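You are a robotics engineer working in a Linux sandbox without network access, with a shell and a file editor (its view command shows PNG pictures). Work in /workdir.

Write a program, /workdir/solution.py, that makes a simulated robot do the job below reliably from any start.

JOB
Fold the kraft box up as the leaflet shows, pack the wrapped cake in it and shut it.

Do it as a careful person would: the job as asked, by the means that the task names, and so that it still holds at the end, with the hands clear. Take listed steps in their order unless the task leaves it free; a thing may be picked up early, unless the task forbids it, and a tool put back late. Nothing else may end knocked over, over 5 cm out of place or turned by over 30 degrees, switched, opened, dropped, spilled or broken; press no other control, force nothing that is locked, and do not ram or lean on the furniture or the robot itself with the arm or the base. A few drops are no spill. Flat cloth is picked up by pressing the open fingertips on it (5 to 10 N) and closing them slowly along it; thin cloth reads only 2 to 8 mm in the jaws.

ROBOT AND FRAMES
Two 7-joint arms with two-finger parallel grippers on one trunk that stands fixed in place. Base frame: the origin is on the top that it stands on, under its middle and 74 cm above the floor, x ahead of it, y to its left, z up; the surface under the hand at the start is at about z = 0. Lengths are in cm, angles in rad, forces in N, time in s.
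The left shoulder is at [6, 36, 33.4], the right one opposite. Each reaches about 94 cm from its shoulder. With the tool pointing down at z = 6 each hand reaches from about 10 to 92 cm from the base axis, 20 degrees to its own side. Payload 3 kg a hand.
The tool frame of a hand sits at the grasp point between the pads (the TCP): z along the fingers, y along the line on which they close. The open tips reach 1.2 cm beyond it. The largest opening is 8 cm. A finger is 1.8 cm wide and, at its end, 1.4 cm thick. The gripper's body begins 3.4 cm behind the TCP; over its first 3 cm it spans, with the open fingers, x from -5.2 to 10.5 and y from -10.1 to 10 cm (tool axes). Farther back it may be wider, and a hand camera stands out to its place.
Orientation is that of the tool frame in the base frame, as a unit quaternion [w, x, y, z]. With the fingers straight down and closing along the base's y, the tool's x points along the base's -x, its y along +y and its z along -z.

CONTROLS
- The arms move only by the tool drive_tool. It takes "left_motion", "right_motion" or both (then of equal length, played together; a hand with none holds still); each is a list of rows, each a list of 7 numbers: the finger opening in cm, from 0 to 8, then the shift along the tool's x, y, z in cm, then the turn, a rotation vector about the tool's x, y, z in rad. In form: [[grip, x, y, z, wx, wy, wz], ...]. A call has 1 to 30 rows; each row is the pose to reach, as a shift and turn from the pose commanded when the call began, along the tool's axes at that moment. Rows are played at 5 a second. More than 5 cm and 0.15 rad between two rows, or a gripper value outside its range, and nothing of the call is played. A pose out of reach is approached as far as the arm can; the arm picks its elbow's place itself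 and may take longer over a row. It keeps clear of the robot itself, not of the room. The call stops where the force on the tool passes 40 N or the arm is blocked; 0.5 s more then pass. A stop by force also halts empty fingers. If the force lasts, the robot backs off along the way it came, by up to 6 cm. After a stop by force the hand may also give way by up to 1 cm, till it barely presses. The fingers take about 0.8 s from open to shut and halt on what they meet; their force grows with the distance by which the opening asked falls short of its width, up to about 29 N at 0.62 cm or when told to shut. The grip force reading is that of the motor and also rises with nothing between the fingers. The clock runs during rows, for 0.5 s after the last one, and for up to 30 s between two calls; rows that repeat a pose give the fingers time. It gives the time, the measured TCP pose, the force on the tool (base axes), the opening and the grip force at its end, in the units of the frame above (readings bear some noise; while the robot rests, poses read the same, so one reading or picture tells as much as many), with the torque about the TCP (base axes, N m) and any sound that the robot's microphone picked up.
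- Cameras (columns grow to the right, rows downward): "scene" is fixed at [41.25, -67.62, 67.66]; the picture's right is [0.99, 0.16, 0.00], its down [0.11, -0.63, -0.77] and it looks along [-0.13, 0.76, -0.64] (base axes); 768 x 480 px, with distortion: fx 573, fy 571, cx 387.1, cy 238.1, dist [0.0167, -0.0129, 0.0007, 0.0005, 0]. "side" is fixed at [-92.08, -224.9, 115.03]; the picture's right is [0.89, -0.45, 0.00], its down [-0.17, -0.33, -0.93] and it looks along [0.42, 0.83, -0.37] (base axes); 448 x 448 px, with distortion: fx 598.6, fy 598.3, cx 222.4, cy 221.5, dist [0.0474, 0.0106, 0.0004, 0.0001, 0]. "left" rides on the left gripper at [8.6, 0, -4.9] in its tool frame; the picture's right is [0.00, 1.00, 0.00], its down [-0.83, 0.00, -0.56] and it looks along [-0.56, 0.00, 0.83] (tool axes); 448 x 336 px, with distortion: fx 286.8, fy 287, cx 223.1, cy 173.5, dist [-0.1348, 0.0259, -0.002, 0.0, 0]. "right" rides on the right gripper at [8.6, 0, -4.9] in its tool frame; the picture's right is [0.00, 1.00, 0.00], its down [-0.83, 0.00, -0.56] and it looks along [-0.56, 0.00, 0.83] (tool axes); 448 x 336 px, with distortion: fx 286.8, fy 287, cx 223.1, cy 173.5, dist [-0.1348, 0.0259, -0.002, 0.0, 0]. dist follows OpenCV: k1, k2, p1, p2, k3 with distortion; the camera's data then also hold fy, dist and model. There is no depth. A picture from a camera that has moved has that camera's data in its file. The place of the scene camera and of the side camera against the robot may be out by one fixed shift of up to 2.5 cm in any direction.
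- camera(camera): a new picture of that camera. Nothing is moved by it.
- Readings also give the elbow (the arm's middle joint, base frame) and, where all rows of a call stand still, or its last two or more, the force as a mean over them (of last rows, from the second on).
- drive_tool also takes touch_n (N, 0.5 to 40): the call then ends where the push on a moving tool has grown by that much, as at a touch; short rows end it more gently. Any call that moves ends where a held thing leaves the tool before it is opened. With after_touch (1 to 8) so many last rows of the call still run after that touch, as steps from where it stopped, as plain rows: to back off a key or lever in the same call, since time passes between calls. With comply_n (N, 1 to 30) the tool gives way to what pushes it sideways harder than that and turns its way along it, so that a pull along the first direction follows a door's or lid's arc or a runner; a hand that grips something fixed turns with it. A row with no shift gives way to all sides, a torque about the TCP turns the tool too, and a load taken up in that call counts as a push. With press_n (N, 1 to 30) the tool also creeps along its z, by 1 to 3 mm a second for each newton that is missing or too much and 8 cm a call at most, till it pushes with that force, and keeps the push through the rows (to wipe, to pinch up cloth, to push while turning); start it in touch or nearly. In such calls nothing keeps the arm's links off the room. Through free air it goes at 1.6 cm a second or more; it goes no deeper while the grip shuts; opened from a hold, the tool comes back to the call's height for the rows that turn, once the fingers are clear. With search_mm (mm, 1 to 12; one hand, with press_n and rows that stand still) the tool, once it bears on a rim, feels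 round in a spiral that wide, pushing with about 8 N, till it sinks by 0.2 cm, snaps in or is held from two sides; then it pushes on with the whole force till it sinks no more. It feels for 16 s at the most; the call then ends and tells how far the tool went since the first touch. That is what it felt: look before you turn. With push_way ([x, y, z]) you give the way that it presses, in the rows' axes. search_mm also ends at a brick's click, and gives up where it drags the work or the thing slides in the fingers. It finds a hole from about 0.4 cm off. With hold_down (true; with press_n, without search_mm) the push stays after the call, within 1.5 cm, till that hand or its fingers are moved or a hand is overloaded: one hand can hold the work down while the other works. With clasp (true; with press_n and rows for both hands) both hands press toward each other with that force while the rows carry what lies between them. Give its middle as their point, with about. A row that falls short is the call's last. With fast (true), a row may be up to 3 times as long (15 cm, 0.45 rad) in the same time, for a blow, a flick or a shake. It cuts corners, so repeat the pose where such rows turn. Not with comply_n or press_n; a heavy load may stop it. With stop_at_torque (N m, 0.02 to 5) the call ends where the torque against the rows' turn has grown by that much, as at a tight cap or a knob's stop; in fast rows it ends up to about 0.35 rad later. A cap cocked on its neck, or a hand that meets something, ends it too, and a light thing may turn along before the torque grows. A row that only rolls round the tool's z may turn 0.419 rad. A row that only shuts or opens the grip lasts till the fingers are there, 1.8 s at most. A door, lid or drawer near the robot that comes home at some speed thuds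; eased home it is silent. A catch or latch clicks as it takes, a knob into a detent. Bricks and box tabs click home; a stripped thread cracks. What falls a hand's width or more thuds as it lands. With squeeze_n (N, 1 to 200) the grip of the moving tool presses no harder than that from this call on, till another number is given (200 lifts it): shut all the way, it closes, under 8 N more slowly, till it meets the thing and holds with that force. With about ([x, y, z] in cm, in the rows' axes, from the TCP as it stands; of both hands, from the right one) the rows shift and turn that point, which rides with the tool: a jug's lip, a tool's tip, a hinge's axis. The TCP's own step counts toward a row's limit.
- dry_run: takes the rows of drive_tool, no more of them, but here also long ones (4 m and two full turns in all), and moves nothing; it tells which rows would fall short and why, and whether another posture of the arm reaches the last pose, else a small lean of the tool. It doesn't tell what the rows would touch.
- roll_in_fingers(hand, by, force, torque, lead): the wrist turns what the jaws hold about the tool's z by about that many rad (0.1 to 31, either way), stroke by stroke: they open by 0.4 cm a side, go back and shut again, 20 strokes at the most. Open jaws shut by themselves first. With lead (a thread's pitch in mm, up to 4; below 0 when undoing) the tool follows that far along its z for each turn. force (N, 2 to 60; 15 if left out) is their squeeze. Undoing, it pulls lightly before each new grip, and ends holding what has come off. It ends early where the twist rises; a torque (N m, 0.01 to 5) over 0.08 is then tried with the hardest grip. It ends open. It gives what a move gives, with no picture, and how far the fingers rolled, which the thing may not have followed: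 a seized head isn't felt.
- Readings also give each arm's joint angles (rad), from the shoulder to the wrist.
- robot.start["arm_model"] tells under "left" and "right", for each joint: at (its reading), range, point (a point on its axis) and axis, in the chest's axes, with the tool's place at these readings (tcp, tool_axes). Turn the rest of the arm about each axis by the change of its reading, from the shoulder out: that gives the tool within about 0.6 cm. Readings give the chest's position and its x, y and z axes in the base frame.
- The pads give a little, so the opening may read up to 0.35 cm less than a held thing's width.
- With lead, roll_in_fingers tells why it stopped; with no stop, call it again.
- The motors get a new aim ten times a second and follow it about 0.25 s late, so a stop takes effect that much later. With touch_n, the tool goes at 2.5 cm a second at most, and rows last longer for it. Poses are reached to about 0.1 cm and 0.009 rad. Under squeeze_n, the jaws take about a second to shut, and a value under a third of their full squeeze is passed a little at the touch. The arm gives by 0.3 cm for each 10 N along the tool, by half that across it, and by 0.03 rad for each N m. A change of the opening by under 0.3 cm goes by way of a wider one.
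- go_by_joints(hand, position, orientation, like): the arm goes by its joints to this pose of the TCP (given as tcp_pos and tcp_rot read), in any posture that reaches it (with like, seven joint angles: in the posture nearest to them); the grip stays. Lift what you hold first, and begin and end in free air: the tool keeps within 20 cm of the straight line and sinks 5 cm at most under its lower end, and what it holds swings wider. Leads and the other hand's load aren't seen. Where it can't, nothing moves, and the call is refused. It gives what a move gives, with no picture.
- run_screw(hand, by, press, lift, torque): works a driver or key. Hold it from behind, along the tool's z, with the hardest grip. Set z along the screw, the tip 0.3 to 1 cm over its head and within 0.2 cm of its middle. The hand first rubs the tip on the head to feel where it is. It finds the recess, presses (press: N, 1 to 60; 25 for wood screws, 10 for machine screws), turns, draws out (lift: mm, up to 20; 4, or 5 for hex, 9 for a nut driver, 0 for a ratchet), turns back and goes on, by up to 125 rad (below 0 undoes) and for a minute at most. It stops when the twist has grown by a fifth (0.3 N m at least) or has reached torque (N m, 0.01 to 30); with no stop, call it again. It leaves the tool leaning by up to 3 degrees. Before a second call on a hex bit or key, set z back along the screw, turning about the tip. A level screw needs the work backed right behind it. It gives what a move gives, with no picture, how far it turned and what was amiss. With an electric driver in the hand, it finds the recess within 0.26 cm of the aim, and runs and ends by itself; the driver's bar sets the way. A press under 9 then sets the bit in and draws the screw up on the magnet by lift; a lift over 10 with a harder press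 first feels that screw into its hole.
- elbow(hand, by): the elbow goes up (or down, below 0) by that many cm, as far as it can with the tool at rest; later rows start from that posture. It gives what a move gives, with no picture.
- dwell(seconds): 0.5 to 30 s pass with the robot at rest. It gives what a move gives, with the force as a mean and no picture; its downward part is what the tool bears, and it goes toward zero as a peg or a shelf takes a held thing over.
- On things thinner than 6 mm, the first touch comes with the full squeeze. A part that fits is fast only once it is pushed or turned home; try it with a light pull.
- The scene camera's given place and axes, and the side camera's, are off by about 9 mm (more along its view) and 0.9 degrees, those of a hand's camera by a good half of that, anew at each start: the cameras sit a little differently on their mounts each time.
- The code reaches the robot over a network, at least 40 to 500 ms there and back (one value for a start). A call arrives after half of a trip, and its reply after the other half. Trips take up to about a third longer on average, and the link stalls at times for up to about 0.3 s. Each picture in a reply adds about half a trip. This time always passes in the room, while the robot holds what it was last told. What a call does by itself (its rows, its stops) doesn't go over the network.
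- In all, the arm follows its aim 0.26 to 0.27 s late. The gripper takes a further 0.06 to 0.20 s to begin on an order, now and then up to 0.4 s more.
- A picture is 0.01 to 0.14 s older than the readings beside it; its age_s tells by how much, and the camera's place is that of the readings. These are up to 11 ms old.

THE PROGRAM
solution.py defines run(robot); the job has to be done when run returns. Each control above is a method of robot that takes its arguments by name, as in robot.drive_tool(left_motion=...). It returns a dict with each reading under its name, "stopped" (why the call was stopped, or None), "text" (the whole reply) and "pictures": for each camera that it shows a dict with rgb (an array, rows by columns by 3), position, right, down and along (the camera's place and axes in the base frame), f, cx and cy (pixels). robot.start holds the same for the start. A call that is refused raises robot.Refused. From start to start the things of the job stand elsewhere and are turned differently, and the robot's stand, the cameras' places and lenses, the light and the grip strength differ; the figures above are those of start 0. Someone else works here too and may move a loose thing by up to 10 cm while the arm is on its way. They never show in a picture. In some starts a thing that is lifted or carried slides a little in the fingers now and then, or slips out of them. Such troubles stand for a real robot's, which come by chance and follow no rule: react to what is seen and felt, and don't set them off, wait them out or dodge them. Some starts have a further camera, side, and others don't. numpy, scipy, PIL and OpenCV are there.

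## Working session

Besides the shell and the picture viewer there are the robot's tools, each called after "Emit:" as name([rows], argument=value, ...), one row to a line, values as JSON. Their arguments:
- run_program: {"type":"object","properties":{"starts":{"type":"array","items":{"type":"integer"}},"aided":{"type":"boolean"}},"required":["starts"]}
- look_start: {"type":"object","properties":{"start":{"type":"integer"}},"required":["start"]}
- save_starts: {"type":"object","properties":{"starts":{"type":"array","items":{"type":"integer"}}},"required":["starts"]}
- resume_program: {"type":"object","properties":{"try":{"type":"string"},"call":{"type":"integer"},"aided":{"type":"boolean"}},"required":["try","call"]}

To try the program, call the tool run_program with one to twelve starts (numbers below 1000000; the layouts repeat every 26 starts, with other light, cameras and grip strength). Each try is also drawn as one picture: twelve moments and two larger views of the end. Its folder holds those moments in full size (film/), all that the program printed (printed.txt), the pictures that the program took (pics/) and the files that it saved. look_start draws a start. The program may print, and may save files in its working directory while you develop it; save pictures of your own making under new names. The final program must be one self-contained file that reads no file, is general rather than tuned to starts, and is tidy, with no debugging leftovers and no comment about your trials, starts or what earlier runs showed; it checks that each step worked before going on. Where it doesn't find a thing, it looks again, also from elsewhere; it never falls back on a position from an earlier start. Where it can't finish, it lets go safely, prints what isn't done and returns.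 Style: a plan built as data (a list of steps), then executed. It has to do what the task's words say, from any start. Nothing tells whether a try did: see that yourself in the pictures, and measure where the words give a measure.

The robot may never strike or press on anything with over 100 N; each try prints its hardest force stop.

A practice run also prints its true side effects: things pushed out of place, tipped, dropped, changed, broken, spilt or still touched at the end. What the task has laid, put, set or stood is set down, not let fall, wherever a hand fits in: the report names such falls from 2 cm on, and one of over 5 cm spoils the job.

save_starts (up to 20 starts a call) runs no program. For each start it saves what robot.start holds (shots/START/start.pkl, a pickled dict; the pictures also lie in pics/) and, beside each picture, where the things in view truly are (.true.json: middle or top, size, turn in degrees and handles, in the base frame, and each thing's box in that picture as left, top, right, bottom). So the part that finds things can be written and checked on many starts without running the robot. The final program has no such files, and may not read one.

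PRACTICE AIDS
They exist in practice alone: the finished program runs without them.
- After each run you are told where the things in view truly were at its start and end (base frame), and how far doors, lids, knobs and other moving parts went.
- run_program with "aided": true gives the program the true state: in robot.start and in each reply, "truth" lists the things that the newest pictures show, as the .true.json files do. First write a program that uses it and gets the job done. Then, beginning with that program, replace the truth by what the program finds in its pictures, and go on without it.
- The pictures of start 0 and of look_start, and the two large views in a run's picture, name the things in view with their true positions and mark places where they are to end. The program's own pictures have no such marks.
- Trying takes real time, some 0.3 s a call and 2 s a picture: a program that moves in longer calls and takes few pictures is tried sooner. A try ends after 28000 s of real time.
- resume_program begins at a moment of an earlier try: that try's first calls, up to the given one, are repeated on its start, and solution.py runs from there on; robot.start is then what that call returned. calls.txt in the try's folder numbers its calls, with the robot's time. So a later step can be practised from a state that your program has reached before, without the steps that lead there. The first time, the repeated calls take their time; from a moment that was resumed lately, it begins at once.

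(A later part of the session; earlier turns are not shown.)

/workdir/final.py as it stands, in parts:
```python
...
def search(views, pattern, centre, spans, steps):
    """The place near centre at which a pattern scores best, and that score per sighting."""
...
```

```bash
cd /workdir; cat > q69.py <<'E'
import glob,re
out={}
for d in sorted(glob.glob('runs/0[67]*_start*/log.txt')):
    s=int(d.split('start')[1].split('/')[0])
    m=re.search(r'^room \[ *(\S+) +(\S+)\] \[ *(\S+) +(\S+)\]',open(d).read(),re.M)
    if m and int(d[5:8])>=66: out.setdefault(s%26,[]).append(tuple(int(float(x)) for x in m.groups()))
for k in sorted(out): print(k,out[k])
E
python3 q69.py | cut -c1-150; cat v4.py | head -30
```

```text
0 [(-85, -108, 71, 101), (-85, -108, 71, 100), (-85, -79, 71, 99), (-85, -108, 71, 100), (-85, -108, 71, 100)]
1 [(-85, -108, 72, 71), (-85, -108, 72, 71), (-85, -108, 72, 71)]
2 [(-44, -106, 85, 102), (-44, -106, 85, 74), (-43, -106, 85, 105), (-44, -105, 85, 102), (-43, -106, 85, 102), (-43, -106, 85, 72), (-44, -106, 85, 1
3 [(-85, -78, 73, 101), (-85, -108, 73, 101), (-85, -78, 73, 100)]
4 [(-44, -106, 85, 108), (-44, -106, 85, 108), (-44, -106, 85, 108)]
5 [(-44, -77, 85, 108), (-43, -77, 85, 108), (-43, -76, 85, 108)]
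6 [(-43, -66, 85, 108)]
7 [(-42, -106, 85, 103), (-42, -105, 85, 102), (-42, -105, 85, 102), (-43, -105, 85, 101), (-42, -106, 85, 103)]
8 [(-40, -61, 85, 108), (-40, -61, 85, 108)]
9 [(-85, -108, 73, 100), (-85, -108, 73, 100), (-85, -108, 73, 101)]
10 [(-52, -103, 85, 106), (-52, -107, 85, 108), (-51, -107, 85, 105), (-52, -105, 85, 108)]
11 [(-47, -105, 85, 99), (-47, -105, 85, 108), (-47, -105, 85, 73), (-49, -106, 85, 108)]
12 [(-39, -71, 85, 108), (-39, -71, 85, 108), (-40, -71, 85, 108), (-38, -71, 85, 108)]
13 [(-85, -108, 73, 71), (-85, -108, 72, 71)]
14 [(-85, -108, 65, 106)]
15 [(-38, -61, 85, 108), (-39, -61, 85, 108)]
16 [(-85, -108, 70, 101), (-85, -79, 70, 102), (-85, -79, 70, 101), (-85, -108, 70, 101), (-85, -77, 70, 101)]
17 [(-47, -106, 85, 108), (-46, -104, 85, 74), (-47, -105, 85, 108)]
18 [(-85, -108, 66, 102), (-85, -80, 66, 99)]
19 [(-42, -101, 85, 107), (-41, -102, 85, 108)]
20 [(-40, -71, 85, 108), (-40, -71, 85, 108), (-40, -71, 85, 108)]
21 [(-85, -108, 69, 100)]
22 [(-46, -66, 85, 108), (-45, -66, 85, 108), (-46, -66, 85, 108)]
23 [(-42, -105, 85, 108)]
25 [(-43, -66, 85, 108), (-43, -66, 85, 108)]
from vb import *
import pickle
L=pickle.load(open('lay.pkl','rb'))
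DEBUG.log=lambda *a:print(*a,end='')
for d in sorted(glob.glob('runs/%s*/views.pkl'%sys.argv[1])):
    cams={h:Camera() for h in SIDE}; W=[mkview(v,cams) for v in views(d)]; S=[w for w in W if w.v['tag']=='survey']; C=[w for w in W if w.v['tag']=='calib']; K=[w for w in W if w.v['tag']=='cake']
    strip=np.array([(x,y,0) for x in range(0,25,2) for y in range(-64,65,2)])
    for h in SIDE: cams[h].table=np.nanpercentile([w.at(w.warmth,strip) for w in S if w.camera is cams[h]],35)
    t=time.time(); place,sc=search(S,card_pattern({}),vec(12,0,0),(24,36,np.pi),(3,3,rad(12)))
    place,q=calibrate(C,list(cams.values()),place); T=W[-1].v['T']
    e=lambda p,T,m=360:np.r_[(p-T)[:2],(np.degrees(p[2]-T[2])+m/2)%m-m/2]
    print(d.split('/')[1],'blank',e(place,tplace(W[-1].v)),'%.2f'%q,end=''); r=map_room(S,placed(place,card_points({}))); print(' t=%.1f'%(time.time()-t))
    if r is None: continue
    print('    ',r.low,r.high,vec(*r.edges),'leaflet',r.things['leaflet'][0]*D,e(r.things['leaflet'][0],pl(T['box leaflet'])) if 'box leaflet' in T else '','tray',e(r.things['tray'][0],pl(T['wrapped cake']),180),[(p[:2],s[:2]) for k,(p,s) in r.things.items() if isinstance(k,int)].__repr__().replace('array',''))
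    if K:
        g,s=search(K,CAKE_PATTERN,r.things['tray'][0],(12,12,np.pi/2),(1.5,1.5,rad(15))); c,q=fit_block(K,CAKE,[np.r_[g,.4]],0,1)
        print('     cake',e(g,pl(T['wrapped cake']),180),'%.2f'%s,e(c,pl(T['wrapped cake']),180),'%.2f'%q)
```

```bash
cd /workdir && wc -l src/*.py && diff src_old18/c_ops.py src/c_ops.py; cat mk2.py; cat mkf.py; cat t_a.py
```

```text
   176 src/a_geo.py
   128 src/b_arm.py
   359 src/c_ops.py
   380 src/d_plan.py
   101 src/e_rig.py
   297 src/f_see.py
   691 src/g_run.py
    76 src/x_dev.py
  2208 total
304c304
<     if 'cake' not in state:
---
>     if not state.get('cake'):
329,330c329,330
<     def slowly(*ways):
<         return [move('go', dict(step=0.7), work=list(ways))]
---
>     def gently(*ways):
>         return move('feel', dict(force=12, step=0.7), work=list(ways))
332c332,333
<     swing = [shove(p, 57 + p / 10, np.interp(p, [0, 70, 106], [3.8, 4.3, 5.6]), max(25, 40 - p / 3)) for p in range(2, 107, 13)]
---
>     swing = [shove(p, np.clip(state['tuck'], 57, 85) + p / 10, np.interp(p, [0, 70, 106], [3.6, 3.8, 4.6]), max(25, 40 - p / 3))
>              for p in range(2, 107, 13)]
337,338c338,339
<         *slowly(*swing),
<         *slowly(*(ride(*k) for k in ((114, 70, 3.4, 5.2), (120, 82, 4.2, 5.3), (125, 96, 4.6, 5.3), (129, 109, 4.8, 5.3)))),
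---
>         move('go', dict(step=0.35), work=swing),
>         gently(*(ride(*k) for k in ((114, 70, 3.4, 5.2), (120, 82, 4.2, 5.3), (125, 96, 4.6, 5.3), (129, 109, 4.8, 5.3)))),
340,342c341,343
<         *slowly(*(ride(pitch, 109, 4.8, 5.3) for pitch in (135, 141, 146))),
<         *slowly(ride(153, 107, 5.5, 4.1)),
<         *slowly(*(push(*k) for k in ((158, 6, -6), (165, 5.5, 0), (172, 4, 0)))),
---
>         gently(*(ride(pitch, 109, 4.8, 5.3) for pitch in (135, 141, 146))),
>         gently(ride(153, 107, 5.5, 4.1)),
>         gently(*(push(*k) for k in ((158, 6, -6), (165, 5.5, 0), (172, 4, 0)))),
import sys,glob,base64,pickle
# mk2.py main.py [run call [move index]]
s=''.join(open(f).read() for f in sorted(glob.glob('src/[a-x]_*.py')))+'\n'
a=sys.argv[2:]; ck=None
if a:
    C=pickle.load(open(glob.glob('runs/%s*/ck.pkl'%a[0].replace(':','_start'))[0],'rb')); n=int(a[1])
    if n not in C: print(sorted(C))
    print(pickle.loads(C[n])[5:]); ck=base64.b64encode(C[n]).decode(),n,int(a[2]) if a[2:] else None
import os
s+='UNTIL=%r\n'%os.environ.get('UNTIL')+'CHEAT=%r\n'%bool(os.environ.get('CHEAT'))+'CK=%r\n'%(ck,)+open(sys.argv[1]).read()
open('solution.py','w').write(s); compile(s,'solution.py','exec')
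import glob
s=''.join(open(f).read() for f in sorted(glob.glob('src/[a-w]_*.py')))
s=''.join(l for l in s.splitlines(True) if 'DEBUG' not in l)
compile(s,'solution.py','exec'); open('final.py','w').write(s); print(len(s.splitlines()),'lines')
import base64,os,traceback,time
def run(robot):
    DEBUG.reply(robot.start,0); job=Job(robot); first=0; mid=None; DEBUG.cheat=CHEAT; DEBUG.until=UNTIL
    try:
        if CK:
            d,cams,clicks,job.rig.aim,room,first,mid=pickle.loads(base64.b64decode(CK[0])); DEBUG.n=CK[1]; job.__dict__.update(d); job.rig.clicks=clicks or 0
            for h in SIDE: job.cameras[h].__dict__.update(cams[h])
            job.room.__dict__.update(room); DEBUG.state(job,'resume')
        else: job.survey()
        if mid:
            build=job.undone(PLAN)[0][1]; j=dict(build(job.state,*mid[0]),choice=mid[0]); job.execute(j,mid[1],mid[2] if CK[2] is None else CK[2])
            if build is not lower_cake: job.confirm(j)
        job.perform(PLAN)
        DEBUG.log('DONE'); job.let_go(); job.park(*SIDE)
    except (Failed,Stop) as e: DEBUG.log('GAVE UP',e)
    except Exception: DEBUG.log('CRASH',traceback.format_exc())
    DEBUG.log('  ALL',' '.join('%s=%.0f'%(SHORT[n[10:]],x['now']) for n,x in sorted(DEBUG.T.items()) if n[10:] in SHORT and abs(x['now'])>0.7),'cpu %.0f'%time.process_time(),'t %.0f'%job.rig.last['time_s'],'calls',DEBUG.n)
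```

```bash
cd /workdir && cat src/g_run.py
```

```text
# ---------------------------------------------------------------- doing the job

class Job:
    """The state of the work: the room, the box's place and creases, and what the hands hold."""

    def __init__(self, robot):
        self.rig, self.cameras = Rig(robot), {hand: Camera() for hand in SIDE}
        self.room, self.state = Room(), {}
        self.place = self.anchor = None  # where the box was seen, and where the hand that holds it takes it to be
        self.cake = None  # where the cake was seen
        self.held = self.carrying = None  # (hand, grasp) on the box, and (hand, grip) on the cake
        self.slip = 0  # how far the held flap has slid out of the fingers
        self.attempt, self.mishaps, self.shunned = None, (), []  # what is being tried, how it may end, what has failed
        self.random = np.random.default_rng(0)

    def world(self, way, place=None):
        return *posed(self.place if place is None else place, *way[:2]), way[2]

    def bound(self, state):
        """The creases that the hand on the box sets."""
        return while_held(state, self.held[1][0]) if self.held and self.held[1] not in PRESSES else {}

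    def angles(self, changes=()):
        state = {**self.state, **dict(changes)}
        return {**state, **self.bound(state)}

    def card(self, *changes):
        """Points on the card as it is, and as it may be."""
        points = card_points(self.state, *map(self.angles, [{}, *changes]))
        return NO_CARD if self.place is None else cKDTree(placed(self.place, points))

    def arms(self):
        return {hand: self.rig.spheres(hand) for hand in SIDE}

    def free_hands(self):
        return [hand for hand in SIDE if hand != (self.held or self.carrying or [None])[0]]

    def check_grip(self, hand, what, least=0.08):
        if self.rig.measured(hand)[2] < least:
            raise Failed(f'{what} is not between the fingers')

    # ---- free moves

    def gaps(self, hand, card, q):
        """For rows of joint angles: an arm's distance to the robot, the things, the card, the table and the other arm,
        and how far the cake is from being tipped."""
        (p, R, S), radii = forward(hand, q), RADII.copy()
        if loaded := bool(self.carrying) and self.carrying[0] == hand:
            ends, radii[:2] = [(4.5 * s, 0, CAKE_GRIP - 2.5) for s in BOTH], 3.2
        else:
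            ends, radii[:2] = [(0, s * (self.rig.aim[hand][2] / 2 + 0.7), -0.6) for s in BOTH], 1.9
        S[:, :2] = p[:, None] + np.array(ends) @ np.swapaxes(R, 1, 2)
        kinds = body_gap(S, SIDE[hand]), self.room.things_gap(S), card.query(S)[0] - 0.5, S[..., 2]
        other, level = arm_gap(S, self.rig.spheres(OTHER[hand])) - 1, 12 - 30 * loaded * (1 + R[:, 2, 2])
        return np.stack([*((d - radii)[:, :-2].min(-1) for d in kinds), other, level], -1)

    def travel(self, hand, way):
        """Bring a free hand to a waypoint in the base frame, clear of everything; into a tight place it goes in a straight line."""
        gaps, goal = partial(self.gaps, hand, self.card()), posture(hand, *way[:2])[0]
        for n in range(4):
            tight = n % 2 or gaps(goal[None])[0, 0] < 2
            ends = np.array([self.rig.reading(hand, 'joint angles'), doorstep(hand, goal, gaps) if tight else goal])
            stops = clear_way(hand, ends, gaps, self.random, direct=n < 2)
            DEBUG.log('   travel', hand, len(stops) - 2, gaps(ends).round(1).tolist(), 'tight' * bool(tight))
            with suppress(Refused):
                for q in [q for a, b in zip(stops, stops[1:]) for q in hops(hand, a, b)]:
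                    self.rig.jump(hand, q)
                if tight or abs(self.rig.aim[hand][2] - way[2]) > 0.01:
                    self.rig.go({hand: [way]}, step=2)
                return
        raise Blocked('the robot refuses the way for an arm')

    def is_out(self, hand):
        return norm(self.rig.measured(hand)[0] - park_way(hand)[0]) > 1

    def park(self, *hands):
        """Take hands out of the way; if the second hems the first in, it goes first."""
        if len(hands) > 1:
            with suppress(Blocked):
                self.park(hands[0])
        for hand in filter(self.is_out, hands[::-1]):
            self.travel(hand, (*park_way(hand)[:2], self.rig.aim[hand][2]))

    # ---- looking

    def snap(self, hand):
        picture = self.rig.call('camera', camera=hand)['pictures'][hand]
        DEBUG.view(self, hand, picture)
        fingers = [finger_spheres(*self.rig.measured(h)) for h in SIDE]
        return View(self.cameras[hand], picture, np.concatenate([blockers(self.arms(), hand), *fingers]), self.room.edges)

    def look(self, hands, points, distances=(28, 36), earlier=()):
        """Take a picture from where a hand sees most of the points, from a new side and without a long way."""
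        arms, card, options = self.room.parked if len(hands) > 1 else self.arms(), self.card(), []
        p, R = map(np.array, zip(*viewpoints(points.mean(0), distances)))
        for hand in hands:
            room, S, q = self.room.arm_room(hand, p, R)
            beside = arm_gap(S, arms[OTHER[hand]], RADII + SWAY) - 4 * bool(self.held)
            room = np.minimum.reduce([room, beside, (card.query(S)[0] - RADII).min(-1) - 1])
            way = norm(q - self.rig.reading(hand, 'joint angles'), axis=1) - 2 * self.is_out(hand)
            for i in np.flatnonzero(room > 2):
                seen = in_sight(p[i], R[i], points, blockers({**arms, hand: S[i]}, hand)).mean()
                novel = min([norm(rotvec(view.axes.T @ R[i] @ LENS)) for view in earlier], default=0)
                far = norm(p[i] - points.mean(0))
                options.append((seen - 0.03 * way[i] - 0.004 * far + 0.25 * min(novel, 1.6) - 0.5 * (p[i, 0] < 6), hand, i))
        for _, hand, i in sorted(options, reverse=True)[:12:4]:
            with suppress(Blocked):
                if OTHER[hand] in hands and self.is_out(OTHER[hand]):
                    self.park(OTHER[hand], hand)
                self.travel(hand, (p[i], R[i], 8))
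                return self.snap(hand)
        if max(distances) < 70:
            return self.look(hands, points, [distance + 14 for distance in distances], earlier)
        raise Blocked('there is no free place to look from')

    def leave_start(self):
        """Lift the hands over anything that may stand on the table, and draw them in."""
        S = np.concatenate(list(self.arms().values()))[:, :2]
        self.room = Room(np.minimum(self.room.low, S.min(0) - 6), np.maximum(self.room.high, S.max(0) + 6))
        self.rig.go({hand: [(vec(*p[:2], max(p[2], 32)), R, 8)] for hand, (p, R, _) in self.rig.aim.items()})
        self.park(*sorted(SIDE, key=lambda hand: norm(self.rig.aim[hand][0] - park_way(hand)[0])))
        self.room = Room()

    def survey(self):
        """Look over the whole table, and find the blank, the things and the walls."""
        self.leave_start()
        patch = np.array([(x, y, 0) for x in range(-20, 21, 8) for y in range(-20, 21, 8)])
        strip = np.array([(x, y, 0) for x in range(0, 25, 2) for y in range(-64, 65, 2)])
        seen = {}
        for _ in range(3):
            DEBUG.tag = 'survey'
            for hand, s in SIDE.items():
                for centre in ((50, 14 * s, 6), (14, 62 * s, 0), (18, 14 * s, 0), (-22, 14 * s, 6)):
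                    seen[centre] = self.look([hand], patch + centre, (34, 42, 52, 65), [seen[centre]] if centre in seen else [])
                self.park(hand)
                self.cameras[hand].learn_table([view for view in seen.values() if view.camera is self.cameras[hand]], strip)
            views = list(seen.values())
            place, sure = search(views, card_pattern({}), vec(12, 0, 0), (24, 36, np.pi), (3, 3, rad(12)))
            blank = placed(place, card_pattern({})[0])
            if sure > 0.45 and (room := map_room(views, blank)):
                self.room, self.place = room, place
                self.calibrate()
                self.room = map_room(views, blank) or room
                self.cake = self.room.things['cake'][0]
                DEBUG.room(self)
                return
        raise Failed('the blank, the tray and the leaflet were not all found')

    def calibrate(self):
        """Look at the blank from three sides with each hand, to learn how the cameras sit."""
        DEBUG.tag = 'calib'
        for _ in range(3):
            views = []
            for hand in SIDE:
                for n, distances in enumerate(((34, 42), (28, 36), (22, 28))):
                    views.append(self.look([hand], placed(self.place, card_points({})), distances, views[len(views) - n:]))
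                self.park(hand)
            place = search(views[3:], card_pattern({}), self.place, (14, 14, 0.7), (2, 2, rad(8)))[0]
            self.place, agreement = calibrate(views, list(self.cameras.values()), place)
            DEBUG.judge(self, 'calib', dict(agreement=agreement))
            if agreement > 0.8:
                return
        raise Failed('the blank was not seen clearly')

    def find_box(self, outcomes=({},), hands=None, trust=0.04):
        """Look at the box until its model fits, and give that of the outcomes which it shows; the first is expected."""
        def nearest(found):
            return np.argmin([sum(abs(a - angles.get(name, 0)) for name, a in found['angles'].items()) for angles in rivals])

        DEBUG.tag = 'find'
        rivals = [self.angles(outcome) for outcome in outcomes]
        points, views = placed(self.place, card_points(*rivals)), []
        for distances, lead in (((28, 36, 48), 0.1), ((28, 36, 48), 0.06), ((42, 52), 0), ((45, 55, 65), 0)):
            views = [*views[-1:], self.look(hands or self.free_hands(), points, distances, views)]
            fits = [fit_box(views, self.place, angles) for angles in rivals]
            if max(found['agreement'] for found in fits) < 0.8:
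                fits += [fit_box(views, search(views, card_pattern(angles), self.place, (14, 14, 0.7), (2, 2, rad(8)))[0], angles)
                         for angles in rivals]
            for found in fits[::len(rivals)]:
                found['score'] += trust
            best = max(fits, key=lambda found: found['score'])
            DEBUG.fits(self, fits, best)
            clear = all(found['score'] <= best['score'] - lead for found in fits if nearest(found) != nearest(best))
            if clear and best['agreement'] > 0.65 and best['spread'] < 0.6:
                self.state.update(outcome := outcomes[nearest(best)])
                self.adopt(views, best)
                return outcome
        raise Failed('the box was not seen clearly')

    def adopt(self, views, found):
        """Take over the place of a fit, and the angles of the free flaps that are yet to be grasped.

        An ear that is yet to be turned may have been bent far from where it was."""
        bends = [{ear: angle} for ear in EARS for angle in (-45, -5)
                 if self.state.get('back', 0) > 30 and 25 < abs(self.state.get(ear, 0) - angle) and self.state.get(ear, 0) < 65]
        if bends:
            same, *bent = [fit_box(views, found['place'], self.angles(bend)) for bend in [{}, *bends]]
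            other, bend = max(zip(bent, bends), key=lambda pair: pair[0]['agreement'])
            if min(other[key] - same[key] for key in ('agreement', 'score')) > 0.04:
                DEBUG.log('    BENT', bend, '%.2f %.2f' % (other['agreement'] - same['agreement'], other['score'] - same['score']))
                found = other
                self.state.update(bend)
        self.place = found['place']
        for name, angle in self.state.items():
            if name in ('front', 'back', 'lid', 'tuck') and name not in self.bound(self.state):
                self.state[name] = round(found['angles'][name])
            elif name[0] in ('front ear', 'back ear') and angle < 65:
                self.state[name] = min(round(found['angles'][name]), 64)
        DEBUG.judge(self, DEBUG.tag, found)

    def approach(self, hand, way):
        """Bring a hand to a waypoint in the box frame, and make sure that the box is still where it was seen."""
        self.travel(hand, self.world(way))
        DEBUG.tag = 'glance'
        before, state, views = self.place, dict(self.state), [self.snap(hand)]
        found = fit_box(views, self.place, self.angles(), (0.5, 0.5, 0.02))
        DEBUG.fits(self, [found], found)
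        if found['agreement'] > 0.7:
            self.adopt(views, found)
        else:
            self.find_box(hands=[hand])
        if apart(self.place, before) > 2 or any(abs(self.state.get(ear, 0) - state.get(ear, 0)) > 25 for ear in EARS):
            raise Failed('the box is not as it was seen')
        if found['agreement'] <= 0.7:
            self.travel(hand, self.world(way))

    def in_box(self, place):
        return block_gap(place * [1, 1, 0], self.place, 2 * vec(HALF_U, HALF_V, 1)) < 0

    def floor(self, place):
        """The height of what the cake would stand on at a place."""
        return CARD if self.in_box(place) else TRAY_FLOOR * (block_gap(place * [1, 1, 0], *self.room.things['tray']) < 0)

    def note_cake(self, place):
        self.cake, self.room = place, self.room.without_cake()
        if not self.in_box(place):
            self.room.things['cake'] = place, CAKE + self.floor(place) * UP

    def spot_cake(self, view, near):
        """Note where a picture shows the tray, and the cake near a place; tells whether it shows the cake."""
        tray = find_tray([view], self.room.things['tray'][0], (15, 15), 0.6)
        if tray is not None:
            self.room.things['tray'] = tray, TRAY
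        guesses = near, self.room.things['tray'][0], search([view], CAKE_PATTERN, near, (24, 24, np.pi / 2), (1.5, 1.5, rad(15)))[0]
        agreement, place = max((fit_cake([view], guess, self.floor(guess)) for guess in guesses), key=lambda found: found[0])
        DEBUG.cake(place, agreement)
        if agreement > 0.55 and not self.state.get('cake'):
            self.note_cake(place)
        return agreement > 0.55

    def find_cake(self):
        """Look for the cake where it was last, in the box, on the way between and on its tray."""
        DEBUG.tag = 'cake'
        places = self.cake, self.place + np.pi / 2 * UP, (self.cake + self.place) / 2, self.room.things['tray'][0]
        for distances, place in product(((26, 34, 45), (36, 45), (55, 65)), places):
            with suppress(Blocked):
                if self.spot_cake(self.look(self.free_hands(), placed(place, ring(8, 11, 3)), distances), place):
                    return
        raise Failed('the cake was not found')

    def tray_moved(self, places):
        """Look at the tray if a shift of it could get in the way of work at the places."""
        DEBUG.tag = 'tray'
        before = self.room.things['tray'][0]
        if block_gap(placed(places, card_points(self.state)), before, TRAY).min() < 18:
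            with suppress(Blocked):
< truncated lines 269-386 >
...ift = (6.8, 9) if self.in_box(self.cake) else (8, 4)
        self.park(OTHER[hand])
        self.travel(hand, backed(self.cake_way(grip, self.cake, wide), 7))
        DEBUG.tag = 'cake glance'
        agreement, place = fit_cake([self.snap(hand)], self.cake, self.floor(self.cake))
        DEBUG.cake(place, agreement)
        if agreement < 0.25 or apart(place, self.cake) > 2:
            raise Failed('the cake is not where it was seen')
        way = self.cake_way(grip, place, 0)
        self.rig.go({hand: [shifted(backed(way, 4), 0, wide), shifted(way, 0, wide)]}, step=2, touch_n=12)
        self.rig.go({hand: [way]}, squeeze_n=14)
        DEBUG.state(self, 'cake', hand)
        self.check_grip(hand, 'the cake', 4)
        if grip[3]:
            place = place + rad(grip[3]) * UP
            turned, grip = self.cake_way(grip, place, 0), (*grip[:3], 0)
            way = self.cake_way(grip, place, 0)
            self.rig.go({hand: [turned]}, step=1)
            self.rig.go({hand: [shifted(turned, 0, wide)] * 4 + [shifted(way, 0, wide)]}, step=1)
            self.rig.go({hand: [way]})
            DEBUG.state(self, 'square', hand)
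            self.check_grip(hand, 'the cake', 4)
        self.cake, self.carrying, self.room = place, (hand, grip), self.room.without_cake()
        self.rig.go({hand: [backed(way, lift)]}, step=1)
        self.check_grip(hand, 'the cake', 4)

    def set_down(self, hand, way):
        """Lower the cake till it stands, at about the height of a waypoint, and open the fingers."""
        self.check_grip(hand, 'the cake', 4)
        above = self.rig.aim[hand]
        self.rig.play({hand: [backed(way, 2, 0)]}, step=0.5, touch_n=5)
        if self.rig.measured(hand)[0][2] > way[0][2] + 2.5:
            self.rig.go({hand: [above]})
            raise Failed('something is in the way of the cake')
        self.rig.play({hand: [backed(way, -0.9, 0)]}, step=0.25, touch_n=4)
        self.rig.resync(hand)
        self.rig.go({hand: [shifted(self.rig.aim[hand], 0.05 * UP, way[2])]}, squeeze_n=200)
        self.carrying = None

    def put_cake(self, place):
        hand, grip = self.carrying
        wide, lift = (6.8, 9.5) if self.in_box(place) else (8, 4)
        self.travel(hand, backed(self.cake_way(grip, place, 0), lift))
        self.set_down(hand, self.cake_way(grip, place, wide))
        self.note_cake(place)
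        self.rig.go({hand: [backed(self.rig.aim[hand], 7)]})

    def shift_cake(self, taker):
        """Move the cake, by a slanted grip, to where a hand can take it upright: if may be, the one that is ready to pack it."""
        room, card = self.room.without_cake(), self.card()
        grips = [best_grip(room, card, self.cake, [hand], True) for hand in (taker, OTHER[taker])]
        for spare, hand, grip in sorted(grips, key=lambda found: -min(found[0], 1)):
            if spare > SCANT and (place := resting_place(room, card, self.cake, hand, grip, taker)) is not None:
                DEBUG.log('shift cake', hand, grip, place * [1, 1, 57.3])
                self.pick_cake(spare, hand, grip)
                self.put_cake(place)
                return self.find_cake()
        raise Failed('there is no free place to take a new grip on the cake')

    def judge_cake(self):
        """Note whether the cake is in the box, and whether it leaves room for the flaps there."""
        u, v, _ = ((placed(self.cake, ring(*CAKE[:2] / 2, 0)) - self.place * [1, 1, 0]) @ yawed(self.place[2])).T
        self.state.pop('cake', None)
        if self.in_box(self.cake):
            self.state['cake'] = int(abs(u).max() < 7.2 and abs(v).max() < 5.3)
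        DEBUG.log('    lies %.1f %.1f' % (abs(u).max(), abs(v).max()))
        return self.state.get('cake')

    def check_cake(self):
        """Make sure that the packed cake has not slid aside."""
        self.state['cake'] = 0
        self.note_cake(self.place + np.pi / 2 * UP)
        DEBUG.tag = 'cake'
        with suppress(Blocked):
            self.spot_cake(self.look(self.free_hands(), placed(self.cake, ring(3, 6, 5)), (26, 34, 45)), self.cake)
        if not self.judge_cake():
            raise Failed('the cake has slid in the box')

    def pack(self, build, choices):
        """Bring the box and the cake into the reach of one hand, put the cake in, and see how it lies."""
        def best(hands, card, slanted=False):
            return best_grip(self.room.without_cake(), card, self.cake, hands, slanted)

        if not self.held:
            self.find_cake()
            if self.judge_cake():
                return
        takers = [hand for hand in SIDE if best([hand], NO_CARD)[0] > 1] or [best(SIDE, NO_CARD, True)[1]]
        job, hand = self.arrange(build, choices, takers)
        self.find_cake()
        if best([hand], self.card())[0] < 1 and not self.in_box(self.cake):
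            self.shift_cake(hand)
            if best([hand], self.card())[0] < 1 < best([OTHER[hand]], NO_CARD)[0]:
                return
        self.pick_cake(*best([hand], self.card()))
        self.execute(job, hand)
        self.find_box()
        self.note_cake(self.place + np.pi / 2 * UP)
        self.find_cake()
        self.judge_cake()

    # ---- folds

    def crease(self, build, choices):
        """Make one fold, and see that it has taken."""
        job, worker = self.arrange(build, choices)
        if self.held and self.state.get('back', 0) > 30 and all(self.state.get(('outer', s), 0) < 80 for s in BOTH):
            along = yawed(self.anchor[2]) @ EV
            self.anchor = self.anchor + along * ((self.place - self.anchor) @ along)
        if build is shut_lid and self.state['back'] + self.state['lid'] < 45:
            self.check_cake()
        self.execute(job, worker)
        self.confirm(job)

    def confirm(self, job):
        if self.held:
            self.check_grip(self.held[0], 'the flap')
        outcomes = [job['after'], {}, *(mishap for mishap in job['mishaps'] if mishap != job['after'])]
        if self.find_box(outcomes, trust=job['trust']) != job['after']:
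            raise Failed('the fold has not taken')
        self.mishaps = ()

    def execute(self, job, worker, first=0):
        self.attempt, self.slip = (worker, job['choice']), 0
        hands = {'work': worker, 'hold': OTHER[worker]}
        for k, (kind, paths, options) in list(enumerate(job['moves']))[first:]:
            DEBUG.mark(self, (job['choice'], worker, k))
            if kind == 'enter':
                (role, (way,)), = paths.items()
                self.approach(hands[role], way)
            else:
                if 'work' in paths:
                    self.mishaps = job['mishaps']
                places = {'work': self.place, 'hold': self.anchor if self.held else self.place}
                self.act(kind, {hands[role]: [backed(self.world(way, places[role]), self.slip * (role == 'hold')) for way in path]
                                for role, path in paths.items()}, **options)
            DEBUG.state(self, kind, hands[next(iter(paths), 'work')])

    def act(self, kind, paths, seconds=0, force=0, step=4.0):
        hand, path = next(iter(paths.items()), (None, None))
        if kind == 'travel':
            self.travel(hand, path[0])
        elif kind == 'go':
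            self.rig.go(paths, step=step)
        elif kind == 'feel':
            self.rig.go(paths, step=step, touch_n=force)
        elif kind == 'check':
            self.check_grip(hand, 'the ear')
        elif kind == 'settle':
            for way in path:
                self.rig.settle(hand, way)
        elif kind == 'catch':
            self.catch(hand, path[0], force)
        elif kind == 'draw':
            self.draw(hand, path)
        elif kind == 'press':
            self.press(hand, path[0], force)
        elif kind == 'bear':
            self.bear(hand, force, False)
        elif kind == 'lift':
            self.rig.go({hand: [shifted(self.rig.aim[hand], 2.5 * UP)] * 2})
            self.rig.resync(hand)
        elif kind == 'pinch':
            self.rig.go({hand: [shifted(path[0], 0, self.rig.aim[hand][2])]}, step=1)
            self.rig.go(paths, squeeze_n=force)
            self.check_grip(hand, 'the ear')
        elif kind == 'touch':
            self.rig.play(paths, step=0.25, touch_n=force)
        elif kind == 'set down':
            self.set_down(hand, path[0])
        elif kind == 'click':
            self.click(hand, path[0])
        elif kind == 'wait':
            self.rig.call('dwell', seconds=seconds)

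    def catch(self, hand, way, force):
        """Feel along the table for the card's edge and push on it; the waypoint is where that should end."""
        ahead, push = unit((way[0] - self.rig.aim[hand][0]) * [1, 1, 0]), 0
        while push < force - 1.5:
            if push < 2.5:
                self.rig.resync(hand)
                goal = shifted(way, ((self.rig.aim[hand][0] - way[0]) @ ahead + 0.3) * ahead)
            else:
                goal = shifted(goal, (force - push) / 20 * ahead)
            if (goal[0] - way[0]) @ ahead > 0.8 or self.rig.reading(hand, 'contact_force')[2] > 6:
                raise Failed("the card's edge was not felt")
            self.rig.go({hand: [goal] * 4})
            push = -self.rig.reading(hand, 'contact_force') @ ahead
            DEBUG.log('     catch %.2f z %.2f push %.1f fz %.1f' % ((self.rig.measured(hand)[0] - way[0]) @ ahead, self.rig.measured(hand)[0][2], push, self.rig.reading(hand, 'contact_force')[2]))
        self.place = self.place + goal[0] - way[0]

    def draw(self, hand, path):
        """Lift the lid by its flap; if the card goes slack, the flap has slid in the fingers, so draw them further back."""
        self.rig.go({hand: path + path[-1:] * 3}, step=2.5)
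        out = unit(path[-1][0] - placed(self.place, HALF_V * EV[None])[0])
        DEBUG.log('     tension %.1f' % -(self.rig.reading(hand, 'contact_force') @ out))
        while self.rig.reading(hand, 'contact_force') @ out > 0.2 and self.slip < 2:
            self.check_grip(hand, 'the flap')
            self.rig.go({hand: [backed(self.rig.aim[hand], 0.5)] * 3})
            self.slip += 0.5
            DEBUG.log('     slack, now %.1f' % -(self.rig.reading(hand, 'contact_force') @ out))

    def click(self, hand, way):
        """Squeeze a side wall together, ease the grip, and push the wall down with the palm till both tabs click.

        The ears under the wall give way only if the back wall can right itself, so the other hand yields to the lid."""
        other = OTHER[hand]
        for opening in (0.7, 0.66, 0.74, 0.68):
            self.rig.go({hand: [way] * 4}, squeeze_n=200)
            DEBUG.state(self, 'squeezed', hand)
            self.check_grip(hand, 'the side wall', 0.4)
            self.rig.go({hand: [shifted(way, 0, opening)] * 7})
            self.rig.play({hand: [shifted(way, -1.5 * UP, opening)]}, step=0.15, touch_n=14)
            DEBUG.state(self, 'pushed', hand)
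            if self.rig.clicks < 2:
                self.bear(hand, 22, False)
                DEBUG.state(self, 'borne', hand)
            for _ in range(3):
                pull = self.rig.reading(other, 'contact_force') * [1, 1, 0]
                DEBUG.log('     pull', (yawed(self.place[2]).T @ pull).round(1), 'grip', self.rig.reading(hand, 'grip_force'))
                if self.rig.clicks < 2 and norm(pull) > 1.5:
                    self.rig.go({other: [shifted(self.rig.aim[other], 0.25 * unit(pull))] * 4})
                    DEBUG.state(self, 'yielded', hand)
            self.rig.go({hand: [shifted(self.rig.aim[hand], 1.0 * UP)] * 2})
            self.rig.resync(hand)
            if self.rig.clicks >= 2:
                self.rig.clicks = 0
                return
        raise Failed('the tabs did not click')

    def withdraw(self, hand):
        """Loosen the fingers and draw a hand off the card: backward, and upward where that is not enough."""
        card = self.card(*self.mishaps)
        for lift in (0, 6, 0, 6):
            self.rig.resync(hand)
            way = shifted(self.rig.measured(hand), 0.5 * UP)
            if way[0][2] > 7.5 and card.query(way[0])[0] > 4.5:
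                return
            loose = shifted(way, 0, np.clip(way[2] + 1.2, 2.5, 8))
            self.rig.play({hand: [way, loose, loose, loose, backed(shifted(loose, lift * UP), 6 - lift)]}, squeeze_n=200)

    def let_go(self):
        """Put down or let go of whatever is held, and draw the hands back."""
        if self.carrying:
            self.rig.call('dwell', seconds=1)
            p, _, opening = self.rig.measured(self.carrying[0])
            if opening > 4:
                self.put_cake(self.cake)
            else:
                self.note_cake(vec(*p[:2], 0))
            self.carrying = None
        for hand in self.free_hands():
            self.withdraw(hand)
        self.release()

    def undone(self, plan):
        """The plan from its first step that is still to be done."""
        return list(dropwhile(lambda step: not variants(step[1], self.state, *step[2:]), plan))

    def perform(self, plan):
        """Do the first step that is due, till none is; where one fails, let go, look, and try it another way."""
        trouble = None
        for _ in range(ROUNDS):
            try:
                if trouble:
                    self.let_go()
                    self.find_box([{}, *self.mishaps])
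                trouble, self.attempt, self.mishaps = None, None, ()
                if not (steps := self.undone(plan)):
                    return
                _, build, *choices = steps[0]
                DEBUG.mark(self)
                DEBUG.log('CK', DEBUG.n, build.__name__, self.state)
                DEBUG.check(build)
                (self.pack if build is lower_cake else self.crease)(build, choices)
            except Failed as failure:
                DEBUG.failed(self, failure)
                trouble = failure
                self.shunned.append(self.attempt)
        raise trouble or Failed('the folds do not stay')


ROUNDS = 34
TUCK_HOLDS = PINCHES['tuck']
PLAN = [
    ('lift the tuck flap and the front wall', lift_flap, ('tuck', 'front'), (0, 0.5, -0.5, 1, -1), BOTH, STAYS, (True, False)),
    ('raise the front and back walls', raise_walls, TUCK_HOLDS, (-3.5, 3.5), BOTH),
    ('turn the four ears in', turn_ear, TUCK_HOLDS, ('front', 'back'), BOTH, BOTH),
    ('roll the side walls over the ears', roll_side, TUCK_HOLDS, BOTH, BOTH),
    ('pack the cake', lower_cake, BOTH),
    ("fold the lid's wings", fold_wing, TUCK_HOLDS, BOTH, BOTH),
    ('shut the lid', shut_lid, BOTH)]


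def run(robot):
    job = Job(robot)
    try:
        job.survey()
        job.perform(PLAN)
    except Failed as trouble:
        print(f'Stopped, as {trouble}. Not done: {"; ".join(step[0] for step in job.undone(PLAN))}.')
    for last in (job.let_go, partial(job.park, *SIDE)):
        try:
            last()
        except Failed as trouble:
            print(f'A hand is not drawn back, as {trouble}.')
```

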